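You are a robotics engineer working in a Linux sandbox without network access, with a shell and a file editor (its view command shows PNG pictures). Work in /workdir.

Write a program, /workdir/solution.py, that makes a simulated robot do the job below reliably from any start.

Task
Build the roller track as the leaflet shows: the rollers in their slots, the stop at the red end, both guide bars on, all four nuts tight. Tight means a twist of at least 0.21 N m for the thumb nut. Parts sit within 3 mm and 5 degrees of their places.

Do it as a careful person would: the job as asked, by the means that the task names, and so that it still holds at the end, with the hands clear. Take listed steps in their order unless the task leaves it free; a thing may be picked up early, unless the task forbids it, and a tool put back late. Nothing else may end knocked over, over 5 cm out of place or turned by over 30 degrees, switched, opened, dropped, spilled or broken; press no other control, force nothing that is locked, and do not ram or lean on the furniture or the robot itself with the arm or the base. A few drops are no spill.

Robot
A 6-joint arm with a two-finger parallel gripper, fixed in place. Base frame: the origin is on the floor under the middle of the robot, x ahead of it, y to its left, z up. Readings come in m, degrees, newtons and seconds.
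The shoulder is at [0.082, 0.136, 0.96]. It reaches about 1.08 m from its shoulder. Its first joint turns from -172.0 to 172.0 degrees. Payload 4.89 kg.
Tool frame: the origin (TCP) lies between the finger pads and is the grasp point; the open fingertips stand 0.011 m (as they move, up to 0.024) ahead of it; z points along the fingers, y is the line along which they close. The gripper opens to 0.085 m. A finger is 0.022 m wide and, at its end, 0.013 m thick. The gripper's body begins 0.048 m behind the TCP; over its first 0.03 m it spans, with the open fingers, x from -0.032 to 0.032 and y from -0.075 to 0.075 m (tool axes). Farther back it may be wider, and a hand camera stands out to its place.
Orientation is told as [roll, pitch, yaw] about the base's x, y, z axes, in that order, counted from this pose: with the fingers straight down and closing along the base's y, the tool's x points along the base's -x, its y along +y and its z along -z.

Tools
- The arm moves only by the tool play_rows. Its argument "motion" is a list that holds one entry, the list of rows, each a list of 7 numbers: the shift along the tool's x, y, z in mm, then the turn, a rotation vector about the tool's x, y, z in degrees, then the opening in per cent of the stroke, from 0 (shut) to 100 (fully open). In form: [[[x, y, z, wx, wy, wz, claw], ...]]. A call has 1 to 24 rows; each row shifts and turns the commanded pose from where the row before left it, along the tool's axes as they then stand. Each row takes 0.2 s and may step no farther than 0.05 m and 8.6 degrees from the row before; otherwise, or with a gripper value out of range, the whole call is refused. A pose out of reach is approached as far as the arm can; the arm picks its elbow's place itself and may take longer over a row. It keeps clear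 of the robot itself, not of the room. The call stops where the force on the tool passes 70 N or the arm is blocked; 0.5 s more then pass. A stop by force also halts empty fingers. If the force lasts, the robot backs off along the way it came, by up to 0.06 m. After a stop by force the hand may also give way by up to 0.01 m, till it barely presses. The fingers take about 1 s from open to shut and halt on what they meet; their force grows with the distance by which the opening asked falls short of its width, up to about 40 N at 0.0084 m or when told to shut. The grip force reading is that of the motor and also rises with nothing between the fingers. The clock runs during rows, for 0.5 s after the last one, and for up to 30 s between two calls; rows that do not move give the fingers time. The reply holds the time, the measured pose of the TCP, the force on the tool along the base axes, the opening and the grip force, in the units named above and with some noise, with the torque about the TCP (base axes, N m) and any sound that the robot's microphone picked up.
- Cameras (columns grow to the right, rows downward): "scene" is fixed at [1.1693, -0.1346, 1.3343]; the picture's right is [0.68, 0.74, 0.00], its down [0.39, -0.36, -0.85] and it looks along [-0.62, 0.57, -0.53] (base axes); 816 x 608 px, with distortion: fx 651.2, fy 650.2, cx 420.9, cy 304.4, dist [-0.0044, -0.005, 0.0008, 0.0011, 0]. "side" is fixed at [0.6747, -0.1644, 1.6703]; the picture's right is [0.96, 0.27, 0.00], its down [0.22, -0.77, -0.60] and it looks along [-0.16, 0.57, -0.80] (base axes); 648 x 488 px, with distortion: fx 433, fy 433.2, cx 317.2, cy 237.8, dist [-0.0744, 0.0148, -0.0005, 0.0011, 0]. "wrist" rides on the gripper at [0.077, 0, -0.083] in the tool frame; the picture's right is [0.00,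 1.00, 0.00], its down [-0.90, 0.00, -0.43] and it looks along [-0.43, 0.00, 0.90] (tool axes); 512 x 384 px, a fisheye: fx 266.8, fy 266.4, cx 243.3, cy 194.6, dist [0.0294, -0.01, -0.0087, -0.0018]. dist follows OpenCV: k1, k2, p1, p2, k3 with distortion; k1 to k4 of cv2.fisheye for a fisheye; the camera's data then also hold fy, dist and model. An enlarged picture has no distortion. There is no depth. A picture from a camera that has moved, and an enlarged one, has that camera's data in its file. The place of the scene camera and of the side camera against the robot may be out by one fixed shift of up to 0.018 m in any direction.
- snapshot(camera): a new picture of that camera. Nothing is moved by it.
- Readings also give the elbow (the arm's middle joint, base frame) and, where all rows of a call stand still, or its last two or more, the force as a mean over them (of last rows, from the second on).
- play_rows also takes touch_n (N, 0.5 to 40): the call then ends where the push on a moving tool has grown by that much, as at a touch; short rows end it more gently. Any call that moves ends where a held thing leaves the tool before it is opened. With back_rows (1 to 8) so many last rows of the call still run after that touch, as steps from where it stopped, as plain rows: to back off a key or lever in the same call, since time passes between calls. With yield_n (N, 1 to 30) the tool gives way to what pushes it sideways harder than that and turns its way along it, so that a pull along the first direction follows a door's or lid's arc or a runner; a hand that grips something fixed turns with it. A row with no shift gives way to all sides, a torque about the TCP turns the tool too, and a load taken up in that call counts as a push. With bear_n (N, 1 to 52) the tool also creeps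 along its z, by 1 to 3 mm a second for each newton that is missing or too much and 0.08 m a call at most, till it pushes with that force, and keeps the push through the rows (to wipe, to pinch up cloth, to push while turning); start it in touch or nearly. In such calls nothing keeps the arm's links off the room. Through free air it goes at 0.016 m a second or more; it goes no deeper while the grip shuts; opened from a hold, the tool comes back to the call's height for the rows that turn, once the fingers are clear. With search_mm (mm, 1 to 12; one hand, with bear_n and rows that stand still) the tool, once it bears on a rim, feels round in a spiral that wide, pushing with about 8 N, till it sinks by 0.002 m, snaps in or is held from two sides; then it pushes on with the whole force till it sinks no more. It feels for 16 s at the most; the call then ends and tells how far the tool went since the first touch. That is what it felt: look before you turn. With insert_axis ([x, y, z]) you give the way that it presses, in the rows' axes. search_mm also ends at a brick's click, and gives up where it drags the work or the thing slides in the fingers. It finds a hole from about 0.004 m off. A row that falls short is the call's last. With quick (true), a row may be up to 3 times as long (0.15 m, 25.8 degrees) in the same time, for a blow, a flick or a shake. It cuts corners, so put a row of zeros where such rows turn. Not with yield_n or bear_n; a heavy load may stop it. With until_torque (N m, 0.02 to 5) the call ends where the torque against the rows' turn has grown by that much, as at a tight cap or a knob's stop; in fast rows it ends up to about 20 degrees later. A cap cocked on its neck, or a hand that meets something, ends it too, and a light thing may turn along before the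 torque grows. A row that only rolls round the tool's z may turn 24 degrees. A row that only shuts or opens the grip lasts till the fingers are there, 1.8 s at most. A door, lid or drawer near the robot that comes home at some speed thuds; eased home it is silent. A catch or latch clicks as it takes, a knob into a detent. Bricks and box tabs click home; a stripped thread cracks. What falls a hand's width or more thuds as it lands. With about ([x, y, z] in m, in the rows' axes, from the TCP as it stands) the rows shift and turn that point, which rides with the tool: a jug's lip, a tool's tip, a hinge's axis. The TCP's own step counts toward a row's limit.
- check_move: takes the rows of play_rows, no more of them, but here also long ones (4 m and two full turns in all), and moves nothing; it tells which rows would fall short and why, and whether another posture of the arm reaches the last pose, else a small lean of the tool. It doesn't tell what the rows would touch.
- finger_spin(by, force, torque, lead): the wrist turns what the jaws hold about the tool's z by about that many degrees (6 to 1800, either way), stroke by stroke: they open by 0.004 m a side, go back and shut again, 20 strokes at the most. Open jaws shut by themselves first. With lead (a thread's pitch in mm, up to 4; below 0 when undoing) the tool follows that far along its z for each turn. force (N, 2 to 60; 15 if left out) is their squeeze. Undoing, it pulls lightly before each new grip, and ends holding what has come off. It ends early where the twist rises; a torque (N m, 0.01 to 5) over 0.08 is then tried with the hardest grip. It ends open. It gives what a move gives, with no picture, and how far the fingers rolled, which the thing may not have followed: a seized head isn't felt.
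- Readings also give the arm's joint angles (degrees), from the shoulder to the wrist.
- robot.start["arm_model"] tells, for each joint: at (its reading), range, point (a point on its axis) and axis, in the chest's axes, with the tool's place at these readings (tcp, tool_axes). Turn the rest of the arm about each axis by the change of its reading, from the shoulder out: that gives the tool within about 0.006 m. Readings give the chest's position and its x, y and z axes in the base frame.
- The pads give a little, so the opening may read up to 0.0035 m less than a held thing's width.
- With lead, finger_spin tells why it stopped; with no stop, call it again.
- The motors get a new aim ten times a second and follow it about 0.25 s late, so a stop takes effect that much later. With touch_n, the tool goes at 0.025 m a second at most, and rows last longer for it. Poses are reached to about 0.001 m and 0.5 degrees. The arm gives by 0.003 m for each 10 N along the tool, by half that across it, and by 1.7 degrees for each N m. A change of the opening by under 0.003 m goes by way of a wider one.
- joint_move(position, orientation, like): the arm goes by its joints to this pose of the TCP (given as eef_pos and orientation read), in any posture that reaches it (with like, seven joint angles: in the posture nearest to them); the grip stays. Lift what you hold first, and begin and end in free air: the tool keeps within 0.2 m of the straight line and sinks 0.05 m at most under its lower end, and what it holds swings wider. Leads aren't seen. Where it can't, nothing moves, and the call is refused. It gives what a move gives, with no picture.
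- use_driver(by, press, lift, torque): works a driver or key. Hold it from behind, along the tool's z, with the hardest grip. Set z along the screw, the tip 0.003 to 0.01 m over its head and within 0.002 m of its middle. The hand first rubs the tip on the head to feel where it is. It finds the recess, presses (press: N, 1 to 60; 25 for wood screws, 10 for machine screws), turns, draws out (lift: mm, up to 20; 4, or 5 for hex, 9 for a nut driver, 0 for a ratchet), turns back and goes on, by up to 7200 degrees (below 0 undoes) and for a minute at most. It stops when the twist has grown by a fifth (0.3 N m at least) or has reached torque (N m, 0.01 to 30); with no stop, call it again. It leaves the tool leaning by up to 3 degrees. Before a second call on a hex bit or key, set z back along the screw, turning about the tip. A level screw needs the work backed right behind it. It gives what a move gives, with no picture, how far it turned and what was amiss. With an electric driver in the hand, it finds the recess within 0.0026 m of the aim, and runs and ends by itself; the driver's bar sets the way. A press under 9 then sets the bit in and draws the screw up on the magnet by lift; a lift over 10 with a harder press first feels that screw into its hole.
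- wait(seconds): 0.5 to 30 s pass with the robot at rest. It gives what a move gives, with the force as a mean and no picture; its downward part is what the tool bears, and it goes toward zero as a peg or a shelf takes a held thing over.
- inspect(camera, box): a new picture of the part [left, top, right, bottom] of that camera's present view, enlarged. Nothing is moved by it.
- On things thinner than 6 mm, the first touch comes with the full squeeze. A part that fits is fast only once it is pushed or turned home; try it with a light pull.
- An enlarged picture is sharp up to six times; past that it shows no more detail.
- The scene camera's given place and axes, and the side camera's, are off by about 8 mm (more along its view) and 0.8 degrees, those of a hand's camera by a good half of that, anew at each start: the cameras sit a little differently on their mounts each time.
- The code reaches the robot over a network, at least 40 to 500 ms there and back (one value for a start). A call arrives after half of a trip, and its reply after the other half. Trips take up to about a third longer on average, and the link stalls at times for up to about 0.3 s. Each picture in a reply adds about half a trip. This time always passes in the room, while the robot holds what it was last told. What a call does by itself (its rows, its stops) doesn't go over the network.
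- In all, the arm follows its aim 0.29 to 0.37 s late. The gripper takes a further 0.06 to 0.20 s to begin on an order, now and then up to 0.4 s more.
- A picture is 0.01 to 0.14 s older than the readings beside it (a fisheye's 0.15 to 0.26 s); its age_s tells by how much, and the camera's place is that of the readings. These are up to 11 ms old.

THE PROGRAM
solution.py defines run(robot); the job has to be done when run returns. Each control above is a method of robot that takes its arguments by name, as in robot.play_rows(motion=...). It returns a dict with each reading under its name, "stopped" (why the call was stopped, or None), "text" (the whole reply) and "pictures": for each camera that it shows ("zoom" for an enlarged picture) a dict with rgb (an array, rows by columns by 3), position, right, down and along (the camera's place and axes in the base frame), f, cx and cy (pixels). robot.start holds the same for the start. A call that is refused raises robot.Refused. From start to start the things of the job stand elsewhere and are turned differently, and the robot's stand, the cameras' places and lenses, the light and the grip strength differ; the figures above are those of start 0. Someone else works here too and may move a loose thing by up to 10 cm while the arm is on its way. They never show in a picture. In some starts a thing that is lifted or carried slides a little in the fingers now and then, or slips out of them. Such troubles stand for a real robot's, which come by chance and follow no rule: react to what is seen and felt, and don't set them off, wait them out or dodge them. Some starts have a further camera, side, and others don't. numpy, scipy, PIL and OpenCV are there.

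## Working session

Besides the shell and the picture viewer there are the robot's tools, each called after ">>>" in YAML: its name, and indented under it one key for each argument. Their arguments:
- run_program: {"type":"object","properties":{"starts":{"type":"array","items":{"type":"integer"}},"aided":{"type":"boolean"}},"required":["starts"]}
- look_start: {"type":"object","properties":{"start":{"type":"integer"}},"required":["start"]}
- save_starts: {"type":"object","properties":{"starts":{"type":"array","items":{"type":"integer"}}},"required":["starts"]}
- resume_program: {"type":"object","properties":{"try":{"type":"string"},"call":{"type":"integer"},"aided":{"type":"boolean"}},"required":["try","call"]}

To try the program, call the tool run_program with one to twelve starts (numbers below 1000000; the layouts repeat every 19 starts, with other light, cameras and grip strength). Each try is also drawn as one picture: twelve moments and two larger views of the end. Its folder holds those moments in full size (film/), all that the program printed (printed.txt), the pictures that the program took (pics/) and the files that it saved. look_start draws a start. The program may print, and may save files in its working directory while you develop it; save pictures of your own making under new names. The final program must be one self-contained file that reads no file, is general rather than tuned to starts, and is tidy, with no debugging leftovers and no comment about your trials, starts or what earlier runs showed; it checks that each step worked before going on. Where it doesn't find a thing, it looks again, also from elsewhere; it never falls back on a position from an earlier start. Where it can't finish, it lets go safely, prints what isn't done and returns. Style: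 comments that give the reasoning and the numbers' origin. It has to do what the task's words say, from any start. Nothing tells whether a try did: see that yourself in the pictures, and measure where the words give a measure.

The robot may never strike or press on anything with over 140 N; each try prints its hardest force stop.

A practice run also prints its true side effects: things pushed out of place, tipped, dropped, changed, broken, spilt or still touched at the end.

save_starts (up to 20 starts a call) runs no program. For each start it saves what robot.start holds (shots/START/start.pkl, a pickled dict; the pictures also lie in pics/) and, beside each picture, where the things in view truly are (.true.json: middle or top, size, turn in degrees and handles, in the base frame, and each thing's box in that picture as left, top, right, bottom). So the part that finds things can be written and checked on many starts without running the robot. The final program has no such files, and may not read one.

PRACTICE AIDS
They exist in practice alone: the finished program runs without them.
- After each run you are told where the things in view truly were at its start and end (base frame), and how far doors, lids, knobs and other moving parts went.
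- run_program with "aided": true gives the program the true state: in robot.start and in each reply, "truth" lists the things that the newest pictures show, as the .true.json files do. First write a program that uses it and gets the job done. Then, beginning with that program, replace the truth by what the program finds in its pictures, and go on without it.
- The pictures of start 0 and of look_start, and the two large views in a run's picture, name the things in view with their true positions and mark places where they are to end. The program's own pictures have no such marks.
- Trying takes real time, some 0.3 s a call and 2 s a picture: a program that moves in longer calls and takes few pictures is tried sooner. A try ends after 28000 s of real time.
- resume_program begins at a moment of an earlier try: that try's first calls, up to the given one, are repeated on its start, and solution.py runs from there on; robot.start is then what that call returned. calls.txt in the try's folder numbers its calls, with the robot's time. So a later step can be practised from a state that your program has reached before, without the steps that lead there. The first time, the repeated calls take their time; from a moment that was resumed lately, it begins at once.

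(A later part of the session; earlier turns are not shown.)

```bash
cd /workdir && cat src/30_frame.py src/40_room.py
```

```text
# ---------------------------------------------------------------------------- the frame

def frame_boxes():
    """The rails' teeth and the cross pieces, each as (x from, x to, y from, y to, height)."""
    mouth = 6 * MM  # half a slot's width at the top of its chamfers
    starts = [-RAIL_HALF_LENGTH, *(SLOT_X + mouth)]
    ends = [*(SLOT_X - mouth), RAIL_HALF_LENGTH]
    teeth = [(x0, x1, y - RAIL_HALF_WIDTH, y + RAIL_HALF_WIDTH, RAIL_TOP)
             for y in (-RAIL_Y, RAIL_Y) for x0, x1 in zip(starts, ends)]
    return teeth, [(x - half, x + half, -RAIL_INNER, RAIL_INNER, top) for x, half, top in CROSS_PIECES]


def frame_edges(view, frame):
    """Points on the frame's outline against the bench in this view, and their outward normals.

    A side that faces away from the camera ends in its top edge, any other at the bench.
    """
    teeth, crosses = frame_boxes()
    edges = [([x, y, top], [0, side, 0]) for x0, x1, y0, y1, top in teeth
             for y, side in ((y0, -1), (y1, 1)) for x in np.linspace(x0, x1, 6)[1:-1]
             if abs(y) > RAIL_Y or not any(c0 < x < c1 for c0, c1, *_ in crosses)]
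    edges += [([x, y, top], [side, 0, 0]) for x0, x1, y0, y1, top in crosses
              for x, side in ((x0, -1), (x1, 1)) for y in np.linspace(y0, y1, 26)[2:-2]]
    points, normals = np.array(edges, float).swapaxes(0, 1)
    points[:, 2] *= np.sum((points - frame.local(view.camera.p)) * normals, axis=1) > 0
    seen = view.sees(frame(points), 8)
    return points[seen], normals[seen]


def edge_contrast(view, frame, places, gap):
    """For places near the frame's, how many edge points are lighter gap mm outside than inside."""
    points, normals = frame_edges(view, frame)
    if len(points) < 40:
        return np.zeros(len(places))
    green = view.rgb[..., 1]  # red is dark in it; yellow must be no lighter than the bench
    grey = np.log(np.minimum(green, np.percentile(green, 70)).astype(np.float32) + 10)
    outer, inner = (sample(grey, view.project([place(points + side * gap * MM * normals)
                                               for place in places])) for side in (1, -1))
    return np.tanh((outer - inner) / 0.3).sum(axis=1)


def align_frame(view, frame, gap, shifts, heights, yaws):
    """Of these shifts (mm) and turns of the frame, the one with most contrast, and that."""
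    places = [frame.nudged([x, y, z, 0, 0, yaw])
              for x, y, z, yaw in itertools.product(shifts, shifts, heights, yaws)]
    contrast = edge_contrast(view, frame, places, gap)
    return places[np.argmax(contrast)], contrast.max()


def spot_frame(view):
    """The frame as it appears in one picture from above, or None.

    Any red strip may be its cross piece; the right one has the frame's edges running from it.
    The height is left free: it takes up the camera's error along its view.
    """
    x, _, top = CROSS_PIECES[-1]
    steps = np.arange(-3, 4)
    found = []
    for strip in strips(view, "red", BENCH_HEIGHT + top, 2 * RAIL_INNER, 24 * MM):
        for side in (-90, 90):
            R = turn(UP, heading(strip.R[:, 0]) + side)
            guess = Pose([*strip.p[:2], BENCH_HEIGHT] - x * R[:, 0], R)
            found.append(align_frame(view, guess, 8, 7 * steps, (-10, 0, 10), 2 * steps))
    frame, contrast = max(found, key=lambda entry: entry[1], default=(None, 0.0))
    if contrast < 120:  # of about 250 edge points
        return None
    for gap in (5, 3):
        frame, _ = align_frame(view, frame, gap, gap * steps / 2, gap * steps[1:-1], gap * steps / 8)
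    return frame


def crisp_edges(view, frame):
    """The frame's top edges that hide the shade at their foot: points, directions, normals."""
    points, normals = frame_edges(view, frame)
    crisp = np.sum(unit(points - frame.local(view.camera.p)) * normals, axis=1) > 0.22
    return points[crisp], np.cross(UP, normals[crisp]), normals[crisp]


def finger_edges():
    """The same for the outline of the wide open pads, in the tool's axes."""
    inner, tip, half = 41.9, 9.2, 9.5  # mm, as the rounded pads show in calibrated pictures
    edges = []
    for side in (-1, 1):
        edges += [([half, side * y, tip], [0, 1, 0], [0, 0, 1]) for y in inner + np.arange(2.0, 5.1)]
        edges += [([x, side * inner, tip], [1, 0, 0], [0, -side, 0]) for x in np.arange(-6, 7, 2.0)]
        edges += [([-half, side * inner, tip - z], [0, 0, 1], [0, -side, 0]) for z in range(5, 32, 3)]
    points, along, normals = np.array(edges).swapaxes(0, 1)
    return points * MM, along, normals


def match_edges(view, body, edges, reach):
    """For points on the edges of a dark body, the nearby step from dark to light.

    Gives the points in the body's axes, the pixels found and the edges' normals there.
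    """
    points, along, normals = edges
    pixels = view.project(body(points))
    across = unit(view.project(body(points + along * MM)) - pixels)[:, ::-1] * [1, -1]
    outward = view.project(body(points + normals * MM)) - pixels
    across *= np.sign(np.sum(across * outward, axis=1))[:, None]
    span = max(3, int(reach * view.focal[0] / np.linalg.norm(view.camera.p - body.p)))
    steps = np.arange(-span, span + 1)
    green = cv2.GaussianBlur(view.rgb[..., 1].astype(np.float32), (0, 0), 1.0)  # red is dark here
    lines = pixels[:, None] + across[:, None] * steps[:, None]
    profile = sample(green, lines)
    slope = np.gradient(profile, axis=1)
    peak = np.argmax(slope[:, 1:-1] * np.exp(-(steps[1:-1] / span) ** 2), axis=1) + 1
    rows = np.arange(len(points))
    before, top, after = (slope[rows, peak + k] for k in (-1, 0, 1))
    offset = steps[peak] + 0.5 * (after - before) / np.maximum(2 * top - before - after, 1e-3)
    good = (top > 0.07 * profile[rows, peak]) & (top > 3) & (top >= np.maximum(before, after))
    good &= view.inside(lines[:, 0]) & view.inside(lines[:, -1])
    return points[good], (pixels + across * offset[:, None])[good], across[good]


def calibrate(views, apparent, bench):
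    """Fits the frame's place and the wrist camera's mounting error to the edges in the views.

    apparent is the frame as it shows with the hand turned as in the first view; views turned
    against that set the camera's error apart from the frame's place, and the near fingers set
    its shift apart from its tilt. Gives the frame, the camera's true pose within its stated
    one, and the share of the frame's edge points that agree to 0.4 mm.
    """
    def unpack(x):
        return frame.nudged([x[0], x[1], 0, 0, 0, x[2]]), ORIGIN.nudged(x[3:9])

    def misses(x, matches):
        place, mount = unpack(x)
        found = []
        for view, body, points, pixels, normals in matches:
            points = (body or place)(points)
            miss = np.sum((view.project(points, view.stated @ mount) - pixels) * normals, axis=1)
            distance = np.linalg.norm(points - view.stated.p, axis=1)
            found.append((miss + x[9]) / view.focal[0] * distance / MM)  # blur fattens dark things
        return np.concatenate(found)

    # A first guess: the sideways error of the camera that fits all the views at once.
    first = views[0].tool.R
    errors = box(np.arange(-21, 22, 1.5) * MM, np.arange(-21, 22, 1.5) * MM, (apparent.p[2] - bench,))
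    contrast = sum(edge_contrast(view, apparent, [apparent.shifted((first - view.tool.R) @ error)
                                                  for error in errors], 3) for view in views)
    shift = first @ errors[np.argmax(contrast)]
    frame = apparent.shifted(shift)
    x = np.array([0, 0, 0, *shift @ views[0].stated.R / MM, 0, 0, 0, 0])
    # The mounting is good to about 5 mm and half a degree, which holds it where views don't.
    spread = np.array([99, 99, 99, 5, 5, 5, 0.5, 0.5, 0.5, 0.3])
    for reach in (5, 3, 3, 2, 1.5):
        place, mount = unpack(x)
        for view in views:
            view.camera = view.stated @ mount
        edges = [crisp_edges(view, place) for view in views]
        matches = [(view, None, *match_edges(view, place, crisp, reach * MM))
                   for view, crisp in zip(views, edges)]
        fingers = [(view, view.tool, *match_edges(view, view.tool, finger_edges(), reach * MM))
                   for view in views if reach < 5]
        for scale in (reach / 2, reach / 8):
            x = least_squares(lambda x: np.concatenate([soften(misses(x, matches + fingers), scale),
                                                        0.2 * x / spread]), x, max_nfev=30).x
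    return *unpack(x), np.sum(np.abs(misses(x, matches)) < 0.4) / sum(len(points) for points, *_ in edges)
# ---------------------------------------------------------------------------- what is in the way

LEAFLET_SIZE, LEAFLET_LEAN = np.array([0.42, 0.297]), 26.0  # an A3 sheet on a stand


def grid(xs, ys, z, spacing):
    """Points all over a level rectangle."""
    lines = [np.linspace(low, high, 2 + int((high - low) / spacing)) for low, high in (xs, ys)]
    return box(*lines, (z,))


def on_sheet(sheet, eye, rays):
    """How far inside the leaflet's rim these rays from the eye meet its plane."""
    eye, rays = sheet.local(eye), rays @ sheet.R
    met = eye[:2] - rays[:, :2] * eye[2] / np.minimum(rays[:, 2:], -0.01)
    return np.min(LEAFLET_SIZE / 2 - np.abs(met), axis=1)


def find_leaflet(views, frame):
    """The pose of the sheet that best covers the paper in the views, or None where none does."""
    def sheet(x):
        foot = frame.nudged([x[0], x[1], 0, 0, 0, x[2]]).nudged([0, 0, 0, 90 - LEAFLET_LEAN, 0, 0])
        return foot.nudged([0, LEAFLET_SIZE[1] / 2 / MM, 0, 0, 0, 0])

    def covered(x, blur):
        depth = np.concatenate([on_sheet(sheet(x), view.camera.p, ray) for view, ray in zip(views, rays)])
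        return 0.5 + 0.5 * np.tanh(depth / blur)

    rays, paper = [], []
    for view in views:
        mask = ndimage.binary_opening(view.colours["paper"], iterations=2)
        pixels = np.argwhere(~view.hidden[::4, ::4])[:, ::-1] * 4
        rays.append(view.rays(pixels))
        paper.append(ndimage.binary_fill_holes(widened(mask, 1))[pixels[:, 1], pixels[:, 0]])
    paper, x = np.concatenate(paper), [0.0, 300.0, 0.0]  # it is sought behind the frame
    for blur in (60 * MM, 20 * MM, 6 * MM):
        x = least_squares(lambda x: covered(x, blur) - paper, x).x
    inside = covered(x, MM) > 0.5
    return sheet(x) if inside.sum() > 200 and paper[inside].mean() > 0.4 else None


def find_bench_end(view, frame):
    """Where along the frame the bench's colour gives way to the wall's, beyond the plain end."""
    xs = np.arange(-0.8, -0.4, 2 * MM)
    points = frame(box(xs, np.arange(-0.1, 0.35, 5 * MM), (0,)).reshape(len(xs), -1, 3))
    colour = np.log(sample(view.balanced, view.project(points)) + 6)
    hue, seen = colour[..., 2] - colour[..., 0], view.sees(points)
    steps = np.abs(hue[:-4] - hue[4:]) > 0.04
    both = seen[:-4] & seen[4:]
    across = np.sum(steps & both, axis=1) / np.maximum(both.sum(axis=1), 30)
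    return xs[2 + np.argmax(across)]  # only the bench's end runs right across


def top_of(kind, pose):
    """Points all over the top of the box round a part."""
    corners = pose(box(*np.outer(kind.half, (-1, 1))))
    flat = Pose(pose.p, turn(UP, heading(pose.R[:, 0])))
    high = flat.local(corners).max(axis=0)
    return flat(grid((-high[0], high[0]), (-high[1], high[1]), high[2], 4 * MM))


def clearance(points, opening):
    """The gap between the hand and points in the tool's axes; negative where they are inside.

    Each block of the hand reaches back without end, which covers its way in as well.
    """
    inner, tip = opening / 2 / MM, tip_reach(opening) / MM
    blocks = np.array([(-11, 11, inner, inner + 13, tip),  # x from, x to, y from, y to, z to
                       (-19, 19, 0, inner + 38, tip - 32),  # the fingers' links, found by touch
                       (-19, 19, 0, 72, -36),  # their knuckles
                       (-41, 41, 0, 45, -45),  # the palm
                       (-62, 0, 0, 28, -62),  # the plug at the side
                       (0, 108, 0, 20, -66)]) * MM  # the camera
    x, y, z = points[:, :1], np.abs(points[:, 1:2]), points[:, 2:]
    gaps = [blocks[:, 0] - x, x - blocks[:, 1], blocks[:, 2] - y, y - blocks[:, 3], z - blocks[:, 4]]
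    return np.max(gaps, axis=0).min(initial=1.0)


@dataclass
class Grasp:
    tool: Pose
    opening: float
    cost: float


def grasps(kind, part, bench):
    """The ways to grip a part, the plainest first."""
    found = []
    width = 2 * kind.half[1]
    fallen = kind is NUT and not upright(part)
    axes = turn(UP, heading(part.R[:, 1]) - 90) if fallen else part.R
    yaws = range(0, 360, 15) if kind is NUT and abs(part.R[2, 2]) > 0.99 else (0, 180)
    pitches = [pitch for pitch in range(-25 if fallen else -15, 51, 5) if abs(pitch) <= kind.pitch]
    rolls = [roll for roll in (0, -8, 8, -12, 12, -16, 16, -24, 24) if abs(roll) <= kind.roll]
    # The camera stands on the tool's +x side, and there it has to see an end, or a bar's hole.
    shifts = [(side * grip, rank * (2 + side)) for rank, grip in enumerate(kind.grips)
              for side in ((-1,) if kind is BAR or grip == 0 else (-1, 1))]
    for yaw, pitch, roll, (shift, rank), gap in itertools.product(yaws, pitches, rolls, shifts, (6, 3)):
        R = axes @ turn(UP, yaw) @ FINGERS_DOWN @ turn((0, 1, 0), pitch) @ turn((1, 0, 0), roll)
        opening = width + 2 * gap * MM + (kind is STOP) * kind.half[2] * np.sin(np.radians(abs(roll)))
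        # The tool's axis passes through the middle of what the pads hold: a roller's axle.
        pivot = 0.0 if kind is ROLLER else (kind.half[2] + kind.tips) / 2
        along = axes @ turn(UP, yaw)[:, 0] * shift
        tips = part([0, 0, pivot]) + along + (pivot - kind.tips) / np.cos(np.radians(pitch)) * R[:, 2]
        lowest = tips[2] - np.abs(R[2, :2]) @ [FINGER_HALF_WIDTH, opening / 2 + FINGER_THICKNESS]
        short = max(0.0, bench + 2.5 * MM - lowest) / -R[2, 2]
        if short < (3.5 * MM if kind is ROLLER else 12 * MM):
            cost = rank + abs(pitch) / 6 + abs(roll) / 3 + (6 - gap) / 2 + short / MM / 2
            if fallen:  # it is to be set down again as nearly upright as can be
                cost += righting_pitch(part.R[:, 2] @ R)[1] / 2
            found.append(Grasp(Pose(tips - (tip_reach(opening) + short) * R[:, 2], R), opening, cost))
    return sorted(found, key=lambda grasp: grasp.cost)
```

```bash
cd /workdir && cat src/50_bench.py
```

```text
# ---------------------------------------------------------------------------- knowing the bench

CARRY_HEIGHT = 0.15  # of the TCP over the bench: a held part clears the nuts on their studs
LANE = np.array([[-0.3, -0.1], [0.45, 0.09]])  # over the frame, clear of the leaflet and the wall
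# Place along the frame, height, yaw and lean: both ends from near by with the hand turned both
# ways give the frame's direction; the high and the leaned views give the camera's tilt.
CALIBRATION_VIEWS = [(0, 0.34, 0, 0), (0, 0.34, -90, -15), (-0.12, 0.18, -90, 0), (0.1, 0.18, -90, 0),
                     (0.1, 0.24, 0, -15), (-0.1, 0.24, 0, -15),
                     (-0.1, 0.18, 90, 0), (0.12, 0.18, 90, 0), (0, 0.34, 90, -15)]
# The spots that a survey looks at, and the hand's yaw there.
STATIONS = [(0.40, 0.0, -45), (0.30, 0.28, -15), (0.0, 0.2, 0), (-0.30, 0.28, 25), (-0.40, 0.0, 45),
            (0.0, -0.02, 0)]


def log(*words):  # DEV
    with open("log.txt", "a") as file:  # DEV
        print(*[np.round(w, 2) if isinstance(w, (float, np.ndarray)) else w for w in words], file=file)  # DEV


def show(pose):  # DEV
    return "None" if pose is None else f"{np.round(pose.p / MM, 1).tolist()} {np.round(Rotation.from_matrix(pose.R).as_euler('xyz', degrees=True), 1).tolist()}".replace(",", "")  # DEV


@dataclass
class Load:
    kind: Kind
    held: Pose  # its pose in the tool's axes
    origin: Pose  # where it lay


class Explorer:
    """Moves the hand about the bench, and finds the frame, the parts and what is in the way."""

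    def __init__(self, robot):
        self.robot, self.arm = robot, Arm(robot)
        self.frame = self.leaflet = self.bench_end = None
        self.views = []  # those of the last survey
        self.loose = {}  # for each kind, the rough poses of the parts not yet built in
        self.built = []  # (kind, place)
        self.bumps = NOWHERE  # where the fingers met something that was not seen
        self.load = None  # what is in the hand

    def place(self, x, y, z, yaw):
        return Pose(self.frame([x, y, z]), self.frame.R @ turn(UP, yaw))

    def aloft(self, pose):
        """The pose backed off along the fingers to the carrying height."""
        rise = max(0.0, self.frame.p[2] + CARRY_HEIGHT - pose.p[2])
        return self.arm.within_reach(pose.shifted(pose.R[:, 2] * rise / pose.R[2, 2]))

    def into_lane(self, pose):
        """The way from a pose to the lane."""
        x, y, z = self.frame.local(pose.p)
        way = [np.clip([x, y], *LANE)]
        if self.load is not None and self.load.kind is NUT:  # it could fall between the rollers
            beyond = np.sign(x) * max(abs(way[0][0]), RAIL_HALF_LENGTH + 25 * MM)
            way = [(way[0][0], 0.125)] if y > 0 else [(beyond, y), (beyond, 0.125)]
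        return [self.arm.within_reach(Pose(self.frame([*spot, z]), pose.R)) for spot in way]

    def travel(self, target):
        """Goes up, along the lane, where alone the hand turns, and down to the target."""
        start, end = self.aloft(self.arm.pose), self.aloft(target)
        nearby = np.linalg.norm(end.p - start.p) < 0.09 and start.turn_to(end) < 0.3
        way = [] if nearby else self.into_lane(start) + self.into_lane(end)[::-1]
        self.arm.move(start, *way, end, target)

    def viewpoint(self, point, height, yaw, slant):
        """Whence the camera sees a point in the frame's axes; yaw 0 looks across the frame."""
        pose = self.arm.vantage(self.frame(point), height, heading(self.frame.R[:, 1]) + yaw, slant)
        return self.arm.within_reach(pose)

    def look_at(self, point, height, yaw, slant):
        self.travel(self.viewpoint(point, height, yaw, slant))
        return self.arm.picture()

    def search_frame(self):
        """Looks where the scene camera shows red and yellow, then all round."""
        arm = self.arm
        picture = self.robot.start["pictures"]["scene"]
        scene = View(picture, np.median(picture["rgb"], axis=(0, 1)) / np.median(picture["rgb"]))
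        points = scene.at_height(np.argwhere(scene.colours["red"] | scene.colours["yellow"])[:, ::-1],
                                 BENCH_HEIGHT) - arm.shoulder
        points = points[np.linalg.norm(points, axis=1) < 1.0]
        hint = heading(np.median(points, axis=0) if len(points) else arm.pose.p)
        for aside in (0, 25, -25, 50, -50, 75, -75):
            spot = np.array([*arm.shoulder[:2], BENCH_HEIGHT]) + 0.55 * level(hint + aside)
            pose = arm.vantage(spot, 0.42, hint + aside, slant=12)
            arm.move(arm.pose.raised(max(0.0, pose.p[2] - arm.pose.p[2])), pose)
            self.frame = spot_frame(arm.picture())
            if self.frame is not None:
                view = self.look_at([0, 0, 0], 0.34, 0, 10)
                self.frame = spot_frame(view)
            if self.frame is not None:
                bays = self.frame(box((-0.11, -0.06, 0.06, 0.11), (-0.04, 0.04), (0,)))
                tint = np.median(sample(view.rgb, view.project(bays)[None])[0], axis=0)
                arm.tint = tint / tint[1]
                return
        raise Failure("the track's frame was not found")

    def feel_bench_height(self):
        """Touches the red cross piece, which the frame holds at a known height."""
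        x, _, top = CROSS_PIECES[-1]
        self.arm.grip(0.0)
        above = Pose(self.frame([x, 0, top + 0.05]), tool_axes(heading(self.frame.R[:, 1])))
        self.travel(above)
        if not self.arm.feel(above.raised(-0.06), 3):
            raise Failure("the frame is not where it was seen")
        return self.arm.pose.p[2] - tip_reach(0.0) - top

    def find_frame(self):
        arm = self.arm
        for _ in range(3):
            self.search_frame()
            across, views = heading(self.frame.R[:, 1]), []
            for x, height, yaw, lean in CALIBRATION_VIEWS:
                arm.move(arm.vantage(self.frame([x, 0, 0]), height, across + yaw, 0, lean))
                self.robot.wait(seconds=0.5)  # the last joint creeps after a turn
                views.append(arm.close_up(arm.pose([0, 0, 0.5]), 170))
            bench = self.feel_bench_height()
            self.frame, arm.mount, agreement = calibrate(views, self.frame, bench)
            arm.grip(FULL_OPENING)
            log("frame", show(self.frame), "mount", show(arm.mount), agreement)  # DEV
            import pickle  # DEV
            pickle.dump((self.frame.p, self.frame.R, arm.mount.p, arm.mount.R, arm.tint, arm.lens.p, arm.lens.R), open("state.pkl", "wb"))  # DEV
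            if agreement > 0.45:
                return
            arm.mount = ORIGIN
        raise Failure("the frame could not be measured")

    def sightings(self, view, kind, closely=False):
        """The loose parts of a kind in a view: not drawn ones, built-in ones or the frame's own."""
        def taken_for(pose, place):  # a higher thing shows on the same ray
            aside = np.abs(place.local(on_ray(view, pose, place.p[2]).p)[:2])
            parallel = kind is NUT or abs(pose.R[:, 0] @ place.R[:, 0]) > 0.99
            return parallel and np.all(aside < kind.half[:2] + [0, 2 * MM])

        fixed = [place for other, place in self.built if other is kind]
        if kind is STOP:
            fixed.append(self.place(SLOT_X[-1], 0, SLOT_FLOOR / 2, 90))
        found = sight(view, kind, self.frame.p[2] + (20 * MM if kind is ROLLER else kind.half[2]))
        if kind is NUT and closely:  # a nut that has fallen over shows no ring
            for nut in fallen_nuts(view, self.frame.p[2] + kind.half[2]):
                if not any(same_part(kind, nut, other) for other in found):
                    found.append(nut)
        found = [pose for pose in found if not any(taken_for(pose, place) for place in fixed)
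                 and np.linalg.norm(pose.p - self.arm.shoulder) < 1.2]
        if self.leaflet is None:
            return found
        return [pose for pose in found
                if on_sheet(self.leaflet, view.camera.p, unit(pose.p - view.camera.p)[None]) < 0]

    def survey(self):
        """Looks over the whole bench for the loose parts and for what stands in the way."""
        self.arm.grip(FULL_OPENING)
        self.views = [self.look_at([x, y, 0], 0.36, yaw, 22) for x, y, yaw in STATIONS]
        self.leaflet = find_leaflet(self.views[1:4], self.frame)
        self.bench_end = find_bench_end(self.views[4], self.frame)
        self.bumps = NOWHERE
        for kind in (ROLLER, STOP, BAR, NUT):
            found = [(np.linalg.norm(pose.p - view.camera.p), pose)
                     for view in self.views for pose in self.sightings(view, kind)]
            self.loose[kind] = []
            for _, pose in sorted(found, key=lambda entry: entry[0]):  # the nearest view is best
                if not any(same_part(kind, pose, other) for other in self.loose[kind]):
                    self.loose[kind].append(pose)
        log("survey", [len(v) for v in self.loose.values()], "end", self.bench_end, self.leaflet and show(self.frame.inverse() @ self.leaflet))  # DEV

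    def close_search(self, kind):
        """Goes over the bench from near by, the middle first, and gives what may be such a part."""
        spots = box(np.arange(-0.44, 0.7, 0.22), (-0.1, 0.12, 0.32), (0,))
        for spot in sorted(spots, key=lambda spot: np.linalg.norm(spot - [0.1, 0.1, 0])):
            obstacles = self.fixtures()
            for height, yaw in itertools.product((0.26, 0.36), (0, -60, 60)):
                pose = self.viewpoint(spot, height, yaw, 10)
                if self.arm.reaches(pose) and clearance(pose.local(obstacles), FULL_OPENING) > 25 * MM:
                    self.arm.grip(FULL_OPENING)
                    self.travel(pose)
                    seen = self.sightings(self.arm.picture(), kind, closely=True)
                    yield from (part for part in seen if np.linalg.norm(part.p - self.frame(spot)) < 0.2)
                    break

    def candidates(self, kind, place):
        """Where a part of this kind may lie: the known places, then what further looks show."""
        def rank(pose):  # what lies in the frame is in the way; the outer bar makes room
            x, y, _ = np.abs(self.frame.local(pose.p))
            if x < RAIL_HALF_LENGTH + 20 * MM and y < RAIL_Y + RAIL_HALF_WIDTH:
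                return -1.0
            return -y if kind is BAR else np.linalg.norm(pose.p - place.p)

        for look in range(3):
            if look:
                self.survey()
            while self.loose[kind]:
                yield self.loose[kind].pop(int(np.argmin([rank(pose) for pose in self.loose[kind]])))
            if look:
                yield from self.close_search(kind)

    def fixtures(self):
        """Points on top of the frame and what is built in, and on the wall and the leaflet."""
        teeth, crosses = frame_boxes()
        points = [self.frame(grid(face[:2], face[2:4], face[4], 4 * MM)) for face in teeth + crosses]
        points += [self.frame(box((-STUD_X, STUD_X), (-RAIL_Y, RAIL_Y), (STUD_TOP,))), self.bumps]
        points += [top_of(*entry) for entry in self.built]
        wall = grid((0, 0.4), (-0.3, 0.6), self.bench_end - 12 * MM, 10 * MM)  # it is 15 mm behind
        points.append(self.frame(wall[:, ::-1]))
        if self.leaflet is not None:
            points.append(self.leaflet(grid(*np.outer(LEAFLET_SIZE / 2, (-1, 1)), 0, 10 * MM)))
        return np.vstack(points)

    def obstacles(self, kind, part, view=None):
        """Points on top of all that stands round a part; with a view, also of the loose parts."""
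        points = [self.fixtures()]
        if view is not None:
            known = np.zeros(view.hidden.shape, np.uint8)
            for other, pose in [(kind, part), *self.built]:
                view.paint(known, pose(other.body * 1.05))
            for other in (ROLLER, STOP, BAR):
                mask = ndimage.binary_erosion(view.colours[other.colour]) & ~widened(known, 4)
                pixels = np.argwhere(mask[::3, ::3])[:, ::-1] * 3
                middle = part.p[2] if kind is other is ROLLER else self.frame.p[2] + other.half[2]
                points.append(view.at_height(pixels, middle) + other.half[2] * UP)
            points += [nut(NUT.body * [3, 3, 1]) for nut in self.sightings(view, NUT)
                       if not same_part(NUT, nut, on_ray(view, part, nut.p[2]))]
        points = np.vstack(points)
        return points[np.linalg.norm(points[:, :2] - part.p[:2], axis=1) < 0.25]

    def woodwork(self, part, view):
        """Points on top of what the wooden holders and the rack may fill round a part.

        They are up to 50 mm high, but not where any view shows the bare bench through a point.
        """
        if part.p[2] > self.frame.p[2] + 23 * MM:  # a roller in its holder has room enough
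            return NOWHERE
        near, heights = np.arange(-0.12, 0.12, 5 * MM), np.arange(50, 10, -5) * MM
        points = [*part.p[:2], self.frame.p[2]] + box(near, near, heights)
        filled = shown_as("wood", points, [view]) & ~shown_as("bare", points, self.views)
        filled = filled.reshape(-1, len(heights))
        tops = points.reshape(len(filled), -1, 3)[np.arange(len(filled)), np.argmax(filled, axis=1)]
        return tops[filled.any(axis=1)]
```

```bash
cd /workdir && cat src/55_pick.py
```

```text
# ---------------------------------------------------------------------------- picking up

APPROACH = 55 * MM  # the hand comes straight along its fingers from so far
OVERHANG = 62 * MM  # so far from its middle a stop that lies aslant on the rollers is beyond the rail


class Picker(Explorer):
    """Picks up loose parts, and sets them down again."""

    def plan(self, kind, part, obstacles, wood=NOWHERE, roomy=1 * MM):
        """The plainest grasp that the arm reaches with room round the hand, or None.

        The wood may be lower than it seems, so it is only shunned as far as that is easy.
        """
        arm, fixtures = self.arm, self.fixtures()
        best, least = None, np.inf
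        for grasp in grasps(kind, part, self.frame.p[2]):
            if grasp.cost >= least:
                break
            tool = grasp.tool
            if arm.reaches(tool) and arm.reaches(tool.backed(APPROACH)):
                gap, to_wood = (clearance(tool.local(points), grasp.opening) for points in (obstacles, wood))
                cramped = max(0.0, 5 - gap / MM) + np.clip(1 - to_wood / MM, 0, 11)
                stretched = max(0.0, 2 - arm.posture(tool)[2] / 0.02)
                cost = grasp.cost + cramped + stretched + 0.3 * arm.pose.turn_to(tool)
                if gap > roomy and cost < least and arm.wrist_clears(tool, fixtures):
                    best, least = grasp, cost
        return best

    def locate(self, kind, rough):
        """Goes over a part; gives its kind as it lies, its pose and a picture, or None."""
        arm = self.arm
        for _ in range(4):
            grasp = self.plan(kind, rough, self.obstacles(kind, rough), roomy=-1.0)
            if grasp is None:
                return None
            self.travel(self.aloft(grasp.tool))
            arm.grip(60 * MM)
            view = arm.picture()
            seen = self.sightings(view, kind)
            if not any(same_part(kind, pose, rough) for pose in seen):
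                seen = self.sightings(view, kind, closely=True)
            found = min(seen, key=lambda pose: apart(kind, pose, rough), default=None)
            if found is None or apart(kind, found, rough) > 0.13:  # it may be 0.1 m from where it was
                return None
            if kind is BAR and same_part(kind, found, rough):  # one end is out of the picture
                found = found.shifted(found.local(on_ray(view, rough, found.p[2]).p)[0] * found.R[:, 0])
            rough, moved = found, apart(kind, found, rough) > 25 * MM
            if moved:
                continue
            # A second picture tells its height. There is most room over the frame, but from there
            # the rails hide what lies close beside them.
            beside = np.abs(self.frame.local(found.p)[:2]) - [RAIL_HALF_LENGTH, RAIL_Y + RAIL_HALF_WIDTH]
            side = np.sign(arm.pose.local(self.frame.p)[1]) * (-1 if 0 < beside.max() < 45 * MM else 1)
            arm.move(arm.within_reach(arm.pose.nudged([0, 70 * side, 0, 0, 0, 0])))
            lying, part = study(kind, [view, arm.picture()], found, self.frame.p[2])
            log("locate", kind.name, lying is kind, show(self.frame.inverse() @ found), show(part and self.frame.inverse() @ part))  # DEV
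            if part is None or any(np.linalg.norm(part.p - place.p) < 8 * MM for _, place in self.built):
                return None
            exact = slide_to_hole(view, part) if lying is BAR else part
            if exact is not None:
                return lying, exact, view
            # The hole must be behind the camera.
            rough = part.shifted(0.06 * np.sign(part.local(view.camera.p)[0]) * part.R[:, 0])
        return None

    def pick(self, kind, part, view):
        """Picks up a part, or makes room round it; says if the hand holds it."""
        arm, obstacles, wood = self.arm, self.obstacles(kind, part, view), self.woodwork(part, view)
        grasp = self.plan(kind, part, obstacles, wood)
        if grasp is None:
            self.drag(kind, part, obstacles, wood)
            return False
        # It may have been moved meanwhile, and a near picture is more exact.
        arm.grip(grasp.opening)
        self.travel(grasp.tool.backed(APPROACH))
        near = measure(kind, [view, self.close_up(kind, part)], part, [3, 3, 0.5, 0.01, 0.5, 3])
        log("near", show(near and self.frame.inverse() @ near), "grasp", show(part.inverse() @ grasp.tool), grasp.opening / MM)  # DEV
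        if near is None or apart(kind, near, part) > 6 * MM:
            return False
        tool = near @ part.inverse() @ grasp.tool
        if self.take(kind, tool, grasp.opening):
            self.load = Load(kind, squared(kind, arm.pose.inverse() @ near), near)
            # A part weighs a few newtons; what resists far more is not loose, or has slipped out.
            if not arm.feel(arm.pose.backed(6 * MM), 15):
                arm.back_off(50 * MM)
                log("lifted", show(self.load.held), arm.width / MM, arm.reply["finger_force"], arm.force)  # DEV
                return True
            log("STUCK", arm.reply["stopped"], arm.force)  # DEV
        self.load = None
        arm.grip(grasp.opening)
        arm.move(tool.backed(APPROACH), stride=15 * MM)
        return False

    def fetch(self, kind, place):
        """Gets a part of this kind into the hand, the right way up."""
        for rough in self.candidates(kind, place):
            for _ in range(8):
                located = self.locate(kind, rough)
                if located is None:
                    break
                lying, rough, view = located
                if not self.pick(lying, rough, view):
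                    continue
                self.loose[kind] = [pose for pose in self.loose[kind] if not same_part(kind, pose, rough)]
                # Only on the bench is a nut sure to have stood level.
                on_bench = rough.p[2] < self.frame.p[2] + kind.half[2] + MM
                if lying is kind and (kind is not NUT or upright(rough) and on_bench):
                    return
                if lying is TIPPED[STOP]:
                    self.take_by_top()
                rough = self.tip_over() if lying is TIPPED[BAR] else self.set_down()
        raise Failure(f"no loose {kind.name} was found that could be picked up")

    def close_up(self, kind, part):
        return self.arm.close_up(part([0, 0, kind.half[2]]), 45) if kind is NUT else \
            self.arm.close_up(self.arm.pose([0.02, 0, 0.05]), 180)

    def take(self, kind, tool, opening):
        """Lowers the fingers round a part and shuts them; says if they hold it."""
        arm = self.arm
        arm.settle(tool.backed(35 * MM), 0.6 * MM)
        touched = arm.feel(tool, 4)
        short = -tool.local(arm.pose.p)[2]
        log("take: miss", tool.local(arm.pose.p) / MM, arm.force, arm.reply["stopped"] and "touched")  # DEV
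        if short > 3.5 * MM:
            sides = box((-5 * MM, 5 * MM), (-1, 1), (tip_reach(opening),))
            sides[:, 1] *= (opening + FINGER_THICKNESS) / 2
            self.bumps = np.vstack([self.bumps, arm.pose(sides)])
            return False
        arm.settle(tool.backed(max(0.0, short + 0.5 * MM) * touched), 0.6 * MM)
        arm.grip(0.0)
        if not self.holds(kind):  # DEV
            log("empty", arm.width / MM)  # DEV
        return self.holds(kind)

    def holds(self, kind):
        """The pads give, so the opening reads up to 3.5 mm less than the part is wide."""
        return -5.5 * MM < self.arm.width - 2 * kind.half[1] < 2 * MM

    def tool_for(self, place):
        """The tool pose that puts the held part in its place, the way round that has most room."""
        kind, held = self.load.kind, self.load.held
        obstacles = self.obstacles(kind, place)

        def cost(tool):
            gap = clearance(tool.local(obstacles), 2 * kind.half[1] + 6 * MM)
            sweep = self.arm.pose.turn_to(tool) * kind.half[0]
            return sweep / 0.05 - min(gap / MM, 3) + 99 * (not self.arm.reaches(tool))

        return min((place.nudged([0, 0, 0, 0, 0, yaw]) @ held.inverse()
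                    for yaw in range(0, 360, 15 if kind is NUT else 180)), key=cost)

    def measure_load(self):
        """Measures the held part anew, since it may have slid."""
        kind, held = self.load.kind, self.load.held
        if not self.holds(kind):
            raise Mishap("it has left the fingers")
        view = self.close_up(kind, self.arm.pose @ held)
        spread = [4, 0.5, 2, 0.01 if kind is ROLLER else 0.5, 6, 0.5]  # only what the pads let it do
        part = measure(kind, [view], view.tool @ held, spread)
        log("in hand", show(part and view.tool.inverse() @ part), self.arm.width / MM)  # DEV
        if kind is NUT and (part is None or np.linalg.norm(view.tool.local(part.p) - held.p) > 1.6 * MM):
            raise Mishap("it has slid, and its ring does not tell which way")
        if part is not None:  # across themselves the flat pads hold it truer than a picture tells
            self.load.held = (view.tool.inverse() @ part if kind is NUT
                              else squared(kind, view.tool.inverse() @ part))

    def release(self):
        self.arm.grip(2 * self.load.kind.half[1] + 6 * MM)
        self.load = None
        self.arm.back_off(60 * MM)

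    def lay(self, tool, drop=0.0):
        """Lowers the load by touch to about this pose of the tool, and lets go."""
        self.travel(tool.raised(0.02))
        self.arm.settle(tool.raised(0.01), 0.6 * MM)
        self.arm.feel(tool.raised(-0.01), 3)
        self.arm.move(self.arm.pose.raised(drop))
        self.release()

    def landing(self):
        """The nearest bare spot to set the load down, else where it lay: its pose, and the tool's."""
        arm, kind, held, origin = self.arm, self.load.kind, self.load.held, self.load.origin
        body, attitude = kind.body, np.eye(3)
        if kind is NUT:
            body = np.vstack([KNOB, COLLAR])
            attitude = FINGERS_DOWN @ turn((0, 1, 0), righting_pitch(held.R[:, 2])[0]) @ held.R
        margin = np.outer(kind.half[:2] + [8 * MM, 20 * MM], (-1, 1))  # for the fingers
        footprint, fixtures = grid(*margin, 0, 6 * MM), self.fixtures()
        spots = self.frame(grid((-0.4, 0.4), (0.14, 0.3), 0, 15 * MM))
        for spot in sorted(spots, key=lambda spot: np.linalg.norm(spot - arm.pose.p)):
            for yaw in (0, 180, 90, 270):
                rest = Pose(spot, self.frame.R @ turn(UP, yaw))
                part = Pose(spot, rest.R @ attitude)
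                tool = part.raised(spot[2] - part(body)[:, 2].min()) @ held.inverse()
                vacated = np.all(np.abs(origin.local(rest(footprint))) < kind.half + 8 * MM, axis=1)
                if (np.all(vacated | shown_as("bare", rest(footprint), self.views))
                        and clearance(tool.local(fixtures), 2 * kind.half[1] + 10 * MM) > 15 * MM
                        and arm.reaches(tool) and arm.wrist_clears(tool, fixtures)):
                    return rest.raised(kind.half[2]), tool
        return origin, origin @ held.inverse()

    def set_down(self):
        """Lays the load on the bench, a nut so that it comes to rest upright; gives where."""
        rest, tool = self.landing()
        log("SET DOWN", show(self.frame.inverse() @ rest), show(self.frame.inverse() @ tool))  # DEV
        self.lay(tool, 2 * MM if self.load.kind is NUT else 0.0)  # leaned fingers need room to open
        return rest

    def tip_over(self):
        """Lays a bar that is held on its side along the rollers so that it falls flat; gives where.

        It tips at 39 degrees. Only there has the hand room to lean so far with the wrist high.
        """
        rest = self.place(-67.5 * MM, -30 * MM, ROLLER_TOP + BAR.half[2], 0)  # clear of the stop
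        self.travel(self.tool_for(rest).raised(0.06))  # it is turned while level, or an end would dip
        self.lay(self.tool_for(rest @ Pose(5 * MM * UP, turn((1, 0, 0), -45))))
        return rest

    def top_side(self):
        """On which side (y) the flat stop in the hand has its top; its tabs are on the other.

        Its end is held over a roller, whose blue shows beside the tab.
        """
        held = self.load.held
        tool = self.tool_for(self.place(0, 0, RAIL_TOP + 25 * MM, 0))
        end = np.sign(held.R[0, 0]) * 88 * MM  # the middle of the tab under the camera
        eye, tab = self.frame.local([(tool @ self.arm.lens).p, (tool @ held)([end, 0, 0])])
        behind = tab[0] + (tab[0] - eye[0]) * (tab[2] - AXLE) / (eye[2] - tab[2])
        self.travel(tool.shifted(min(SLOT_X[:8] - behind, key=abs) * self.frame.R[:, 0]))
        self.measure_load()
        view = self.close_up(STOP, None)
        tabs = [grid((-4 * MM, 4 * MM), (-3 * MM, 3 * MM), 0, MM) + [end, y, 0] for y in (-0.015, 0.015)]
        blue = [shown_as("blue", (view.tool @ self.load.held)(tab), [view]).mean() for tab in tabs]
        log("tabs", blue)  # DEV
        if abs(blue[1] - blue[0]) < 0.4:
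            raise Mishap("its tabs do not show")
        return np.sign(blue[1] - blue[0])

    def sideways_grasp(self, x):
        """A place for the flat stop, aslant on the rollers with one end out over the front rail.

        Gives also the tool's way from upright over the frame, and its nearly level pose round that end.
        """
        flat = self.place(x + 15 * MM, -70 * MM, ROLLER_TOP + STOP.half[1], -45)  # two rollers bear it
        yaw = heading(-flat.R[:, 0])
        # The fingers slope by 15 degrees to keep the knuckles off the bench. As they shut they
        # lift the stop's top edge to that slope, which puts their tips 5 mm over its middle.
        R = tool_axes(yaw, lean_toward(heading(flat.R[:, 1]), 75))
        tool = Pose(flat([OVERHANG, 0, 5 * MM]) - tip_reach(2 * STOP.half[1]) * R[:, 2], R)
        ready, high = tool.backed(45 * MM), flat([OVERHANG, 0.08, 0.11])
        return flat, [Pose(high, tool_axes(yaw)), Pose(high, R), ready.raised(0.07), ready], tool

    def take_by_top(self):
        """Changes the hold on the flat stop to one from its top edge, so that it can be stood up.

        On the bench no finger gets under it, so this is done on the rollers.
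        """
        arm, top, origin, opening = self.arm, self.top_side(), self.load.origin, 46 * MM
        # The level hand brings the wrist toward the shoulder, and the elbow folds up at 0.16 m.
        for x in SLOT_X[5:0:-1]:
            flat, way, tool = self.sideways_grasp(x)
            if all(arm.span - arm.posture(pose)[2] > 0.22 for pose in way):
                break
        self.lay(flat.nudged([0, 0, 0, 0, 0, 180 * (top > 0)]) @ self.load.held.inverse())
        arm.grip(opening)
        self.travel(way[0])
        try:
            arm.move(*way[1:], stride=25 * MM)
            if self.take(STOP, tool, opening):
                origin = origin.raised(STOP.half[2] - STOP.half[1])
                self.load = Load(STOP, Pose([-OVERHANG, 0, tip_reach(arm.width)], FINGERS_DOWN), origin)
            else:
                arm.grip(opening)
                arm.back_off(45 * MM)
        finally:  # no other move may begin with the hand level
            arm.move(arm.pose.raised(0.08), *way[1::-1], stride=25 * MM)
        if self.load is None:
            raise Mishap("it could not be taken by its top")

    def drag(self, kind, part, obstacles, wood):
        """Slides a part that has no room for the fingers into the open, by pressing on its top."""
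        arm, top = self.arm, top_of(kind, part)
        ways = [turn(UP, angle) @ level(heading(part.R[:, 1]))
                for angle in range(0, 360, 30 if kind is NUT else 180)]
        around = np.vstack([obstacles, wood])
        tall = obstacles[obstacles[:, 2] > top[:, 2].max() + 10 * MM]
        for distance, way in itertools.product(np.arange(10, 61, 5) * MM, ways):
            # The pads give before the part follows; a roller soon rolls out from under them.
            shift = way * (18 * MM if kind is ROLLER else distance + 8 * MM)
            gaps = np.abs(part.shifted(shift).local(tall)[:, :2]) - kind.half[:2]
            grasp = self.plan(kind, part.shifted(way * distance), around, roomy=4 * MM)
            if grasp is None or gaps.max(axis=1).min(initial=1.0) < 5 * MM:
                continue
            # The shut fingers are narrowest along the tool's x.
            for aside, yaw in itertools.product((0, 4 * MM, 8 * MM), (0, 180)):
                tool = Pose([*part.p[:2], top[:, 2].max() + tip_reach(0.0)] + aside * way,
                            tool_axes(heading(way) + yaw))
                if arm.reaches(tool.raised(0.03)) and clearance(tool.local(obstacles), 0.0) > 2 * MM:
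                    arm.grip(0.0)
                    self.travel(tool.raised(0.05))
                    arm.settle(tool.raised(0.035), 0.6 * MM)
                    if arm.feel(tool.raised(-9 * MM), 3):
                        arm.play(arm.steps([arm.pose.shifted(shift)], 4 * MM), bear_n=8)
                    log("drag", shift @ self.frame.R / MM, (arm.pose.p - tool.p) @ self.frame.R / MM, arm.force, arm.reply["text"][:300])  # DEV
                    arm.move(arm.pose.raised(0.05), stride=15 * MM)
                    return
```

```bash
cd /workdir && cat src/60_job.py
```

```text
# ---------------------------------------------------------------------------- the job

NUT_OPENING = 2 * NUT.half[1] + 10 * MM
NUT_TOP = BAR_TOP + 2 * NUT.half[2]  # when it is screwed down
# The twists (N m) to reach in successive strokes. The task asks for 0.21, and the reading's noise
# may add 0.1. The pads slip at about 0.4, and a stroke in which they do only tightens the nut more.
TWISTS = (0.45, 0.4, 0.35, 0.32)
# Where a part is aimed in successive tries (mm along and across it, degrees): slots and holes take
# it from 2 mm off, so these reach twice as far.
AIMS = [(0, 0, 0), (0, 0, 0), (2, 0, 0), (-2, 0, 0), (0, 0, 0.5), (0, 0, -0.5), (0, 1.6, 0), (0, -1.6, 0)]


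class Job(Picker):
    """Builds the parts in, in the leaflet's order."""

    def seat(self, place):
        """Lowers the held part into its place, and lets go."""
        arm, kind = self.arm, self.load.kind
        # It is measured where nothing of its own colour lies behind it.
        aside = -unit(place.p - self.frame.p) * [1, 1, 0] * (0.06 if kind in (STOP, BAR) else 0.0)
        above = 0.03 if kind is NUT else 0.06
        for x, y, yaw in AIMS:
            self.travel(self.tool_for(place).shifted(aside + above * UP))
            self.measure_load()
            tool = self.tool_for(place.nudged([x, y, 0, 0, 0, yaw]))
            arm.move(tool.raised(above), tool.raised(kind.entry), stride=15 * MM)
            arm.settle(tool.raised(kind.entry))
            arm.feel(tool.raised(-3 * MM), 5)
            log("seat", (arm.pose.p - tool.p) @ self.frame.R / MM, arm.force, np.array(arm.reply["ft_torque"]), arm.reply["stopped"] and "touched")  # DEV
            enough = tool.p[2] + (1.5 if kind is NUT else 4) * MM  # a rim would hold it 7 mm higher
            if kind is NUT and arm.pose.p[2] > enough:  # the bore has only 1 mm of play
                arm.search(3.5 * MM)
                log("search", (arm.pose.p - tool.p) @ self.frame.R / MM, arm.force, arm.reply["stopped"])  # DEV
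            elif arm.pose.p[2] > enough:  # it may only be rubbing on a chamfer
                arm.feel(tool, 10)
                log("search", (arm.pose.p - tool.p) @ self.frame.R / MM, arm.force, arm.reply["stopped"])  # DEV
            if arm.pose.p[2] < enough:
                return self.release()
            arm.move(arm.pose.raised(kind.entry), stride=15 * MM)
        raise Mishap("it does not go into its place")

    def shows(self, view, kind, place):
        """Whether this view shows such a part in this place."""
        if kind is NUT:
            nut = slide_to_ring(view, place)
            log("shows nut", show(nut and place.inverse() @ nut))  # DEV
            return nut is not None and np.linalg.norm(nut.p - place.p) < 4 * MM
        cover = ndimage.binary_erosion(view.cover(place(kind.body)), iterations=2) & ~view.hidden
        filled = ndimage.binary_fill_holes(view.colours[kind.colour])[cover]
        log("shows", kind.name, len(filled), float(filled.mean()))  # DEV
        return len(filled) > 100 and filled.mean() > 0.75

    def sits(self, kind, place):
        """Whether the part just let go lies properly."""
        view = self.close_up(kind, place)
        if kind is not ROLLER:
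            return self.shows(view, kind, place)
        # An end that rests on a rail tilts a roller by 4 degrees and lifts it by 6 mm.
        roller, _ = fit_part(kind, [view], place, [3, 3, 6, 0.01, 4, 3])
        log("sits roller", show(roller and place.inverse() @ roller))  # DEV
        return (roller is not None and np.all(np.abs(place.local(roller.p)) < [6 * MM, 3 * MM, 6 * MM])
                and np.linalg.norm(swing(roller.R[:, 0], place.R[:, 0])) < 3)

    def over_stud(self, place, tips, yaw):
        """The tool upright round a nut, its tips at this height; yaw 0 shuts along the frame."""
        x, y, _ = self.frame.local(place.p)
        point = self.frame([x, y, tips + tip_reach(2 * NUT.half[1])])
        tools = [Pose(point, tool_axes(heading(self.frame.R[:, 1]) + yaw + half)) for half in (0, 180)]
        return min(tools, key=lambda tool: abs(self.arm.posture(tool)[1]))

    def come_down(self, place):
        """Lowers the open fingers deep round the nut on a stud; gives the tool's pose there.

        A stroke from there keeps to the quarter turn in which the fingers clear the stop.
        """
        yaw = 45 * np.sign(self.frame.local(place.p)[1]) + STROKE / 2
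        tool = self.over_stud(place, BAR_TOP + 3 * MM, yaw)
        self.arm.grip(NUT_OPENING)
        self.travel(tool.raised(0.03))
        self.arm.feel(tool, 4)
        if self.arm.pose.p[2] - tool.p[2] > 3 * MM:
            raise Mishap("the fingers do not go round it")
        return tool

    def run_down(self, tool):
        """Spins a nut down until it meets the bar; that takes six turns."""
        self.arm.settle(tool)
        for _ in range(7 * 360 // STROKE):
            if self.arm.spin(NUT_OPENING, 0.15):
                break
            log("spin", (self.arm.pose.p - tool.p) @ self.frame.R / MM, self.true_nut(tool))  # DEV

    def true_nut(self, place):  # DEV
        return [(t["centre"][2], t["yaw"]) for t in self.arm.reply.get("truth", []) if t["name"] == "thumb nut" and np.linalg.norm(t["centre"] - place.p) < 0.03]  # DEV

    def turn_tight(self, tool):
        """Turns a nut on slowly; says if the twist was reached."""
        arm, tight = self.arm, False
        for twist in TWISTS:
            arm.settle(tool)
            arm.grip(0.0)
            if not self.holds(NUT):
                raise Mishap("it is not on its stud")
            tight = arm.turn_until(48, twist)
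            log("turn", twist, tight, wrap(split(tool.R)[0] - split(arm.pose.R)[0]), arm.reply["finger_force"], self.true_nut(tool))  # DEV
            arm.play([SLOW_TURN] * 6)  # the hand springs back a little at the stop
            arm.grip(NUT_OPENING)
            if tight:
                break
        arm.back_off(30 * MM)
        return tight

    def nut_top(self, place):
        """How high the top of a nut is, by touch."""
        tool = self.over_stud(place, NUT_TOP, 0)
        self.arm.grip(0.0)
        self.travel(tool.raised(0.02))
        self.arm.feel(tool.raised(-3 * MM), 3)
        top = self.frame.local(self.arm.pose.p)[2] - tip_reach(0.0)
        self.arm.back_off(30 * MM)
        log("nut top", top / MM, self.true_nut(place))  # DEV
        return top

    def tighten(self, place):
        """A nut is tight only if it also lies on the bar: a jammed one resists just as well."""
        log("START", self.true_nut(place))  # DEV
        for _ in range(5):
            tool = self.come_down(place)
            self.run_down(tool)
            if self.turn_tight(tool) and abs(self.nut_top(place) - NUT_TOP) < 1 * MM:
                return
        raise Failure("a thumb nut does not go tight")

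    def empty_hand(self):
        arm = self.arm
        arm.play([STILL] * 3)
        if self.load is not None and arm.width > 5 * MM:
            kind = self.load.kind
            self.loose.get(kind, []).append(self.set_down())
        self.load = None
        arm.grip(max(arm.width + 6 * MM, arm.claw / 100 * FULL_OPENING))
        arm.move(self.aloft(arm.pose), stride=15 * MM)

    def build_in(self, kind, place):
        set_on = place.raised(THREAD_START - BAR_TOP) if kind is NUT else place
        seated = False
        for attempt in range(8):
            try:
                if attempt:
                    self.empty_hand()
                    self.survey()  # wherever the part is now, it has to be found again
                if not (seated and kind is NUT and self.nut_top(place) > NUT_TOP - 2 * MM):
                    seated = False
                    self.fetch(kind, place)
                    self.seat(set_on)
                    seated = True
                    if not self.sits(kind, set_on):
                        raise Mishap("it does not sit in its place")
                if kind is NUT:
                    self.tighten(place)
                log("BUILT", kind.name, self.arm.reply["time_s"])  # DEV
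                return self.built.append((kind, place))
            except Mishap as mishap:
                log("MISHAP", str(mishap)[:50], show(self.frame.inverse() @ self.arm.pose), self.arm.width / MM, self.arm.reply["time_s"])  # DEV
                print(f"Beginning again with the {kind.name}: {mishap}")
        raise Failure(f"the {kind.name} could not be built in")

    def look_over(self):
        """Looks at all that is built in, and strikes off what is no longer in its place."""
        self.arm.grip(FULL_OPENING)
        views = [self.look_at([x, 0, BAR_TOP], 0.24, 0, 14) for x in (-0.135, 0, 0.135)]
        self.built = [(kind, place) for kind, place in self.built if self.shows(
            min(views, key=lambda view: np.linalg.norm(view.camera.p - place.p)), kind, place)]

    def steps(self):
        """The parts and their places, in the leaflet's order."""
        # Each four rollers go in from the middle outward, so none is carried over the others.
        steps = [(ROLLER, self.place(x, 0, AXLE, 90)) for x in (*SLOT_X[3::-1], *SLOT_X[4:8])]
        steps += [(STOP, self.place(SLOT_X[8], 0, STOP_TOP - STOP.half[2], 90))]
        steps += [(BAR, self.place(0, y, BAR_TOP - BAR.half[2], 0)) for y in (-RAIL_Y, RAIL_Y)]
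        return steps + [(NUT, self.place(x, y, NUT_TOP - NUT.half[2], 0))
                        for x in (STUD_X, -STUD_X) for y in (RAIL_Y, -RAIL_Y)]

    def build(self):
        self.find_frame()
        self.survey()
        steps = self.steps()
        for _ in range(3):  # the rollers and the stop are looked over before the bars lock them in
            for step in steps[:9]:
                if step not in self.built:
                    self.build_in(*step)
            self.look_over()
            if len(self.built) == 9:
                break
        else:
            raise Failure("the parts do not stay in their slots")
        for step in steps[9:]:
            self.build_in(*step)
        self.look_over()
        if len(self.built) < len(steps):
            raise Failure("the last look does not show every part in its place")

    def give_up(self, reason):
        missing = [kind.name for kind in [ROLLER] * 8 + [STOP] + [BAR] * 2 + [NUT] * 4]
        for kind, _ in self.built:
            missing.remove(kind.name)
        print(f"Not finished: {reason}. Still to be built in: {', '.join(missing)}.")
        log("FAILED", reason)  # DEV
        if self.frame is not None:
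            with suppress(Failure, Mishap, self.robot.Refused):
                self.empty_hand()


def run(robot):
    job = Job(robot)
    try:
        job.build()
    except (Failure, Mishap, robot.Refused) as reason:
        job.give_up(reason)
```

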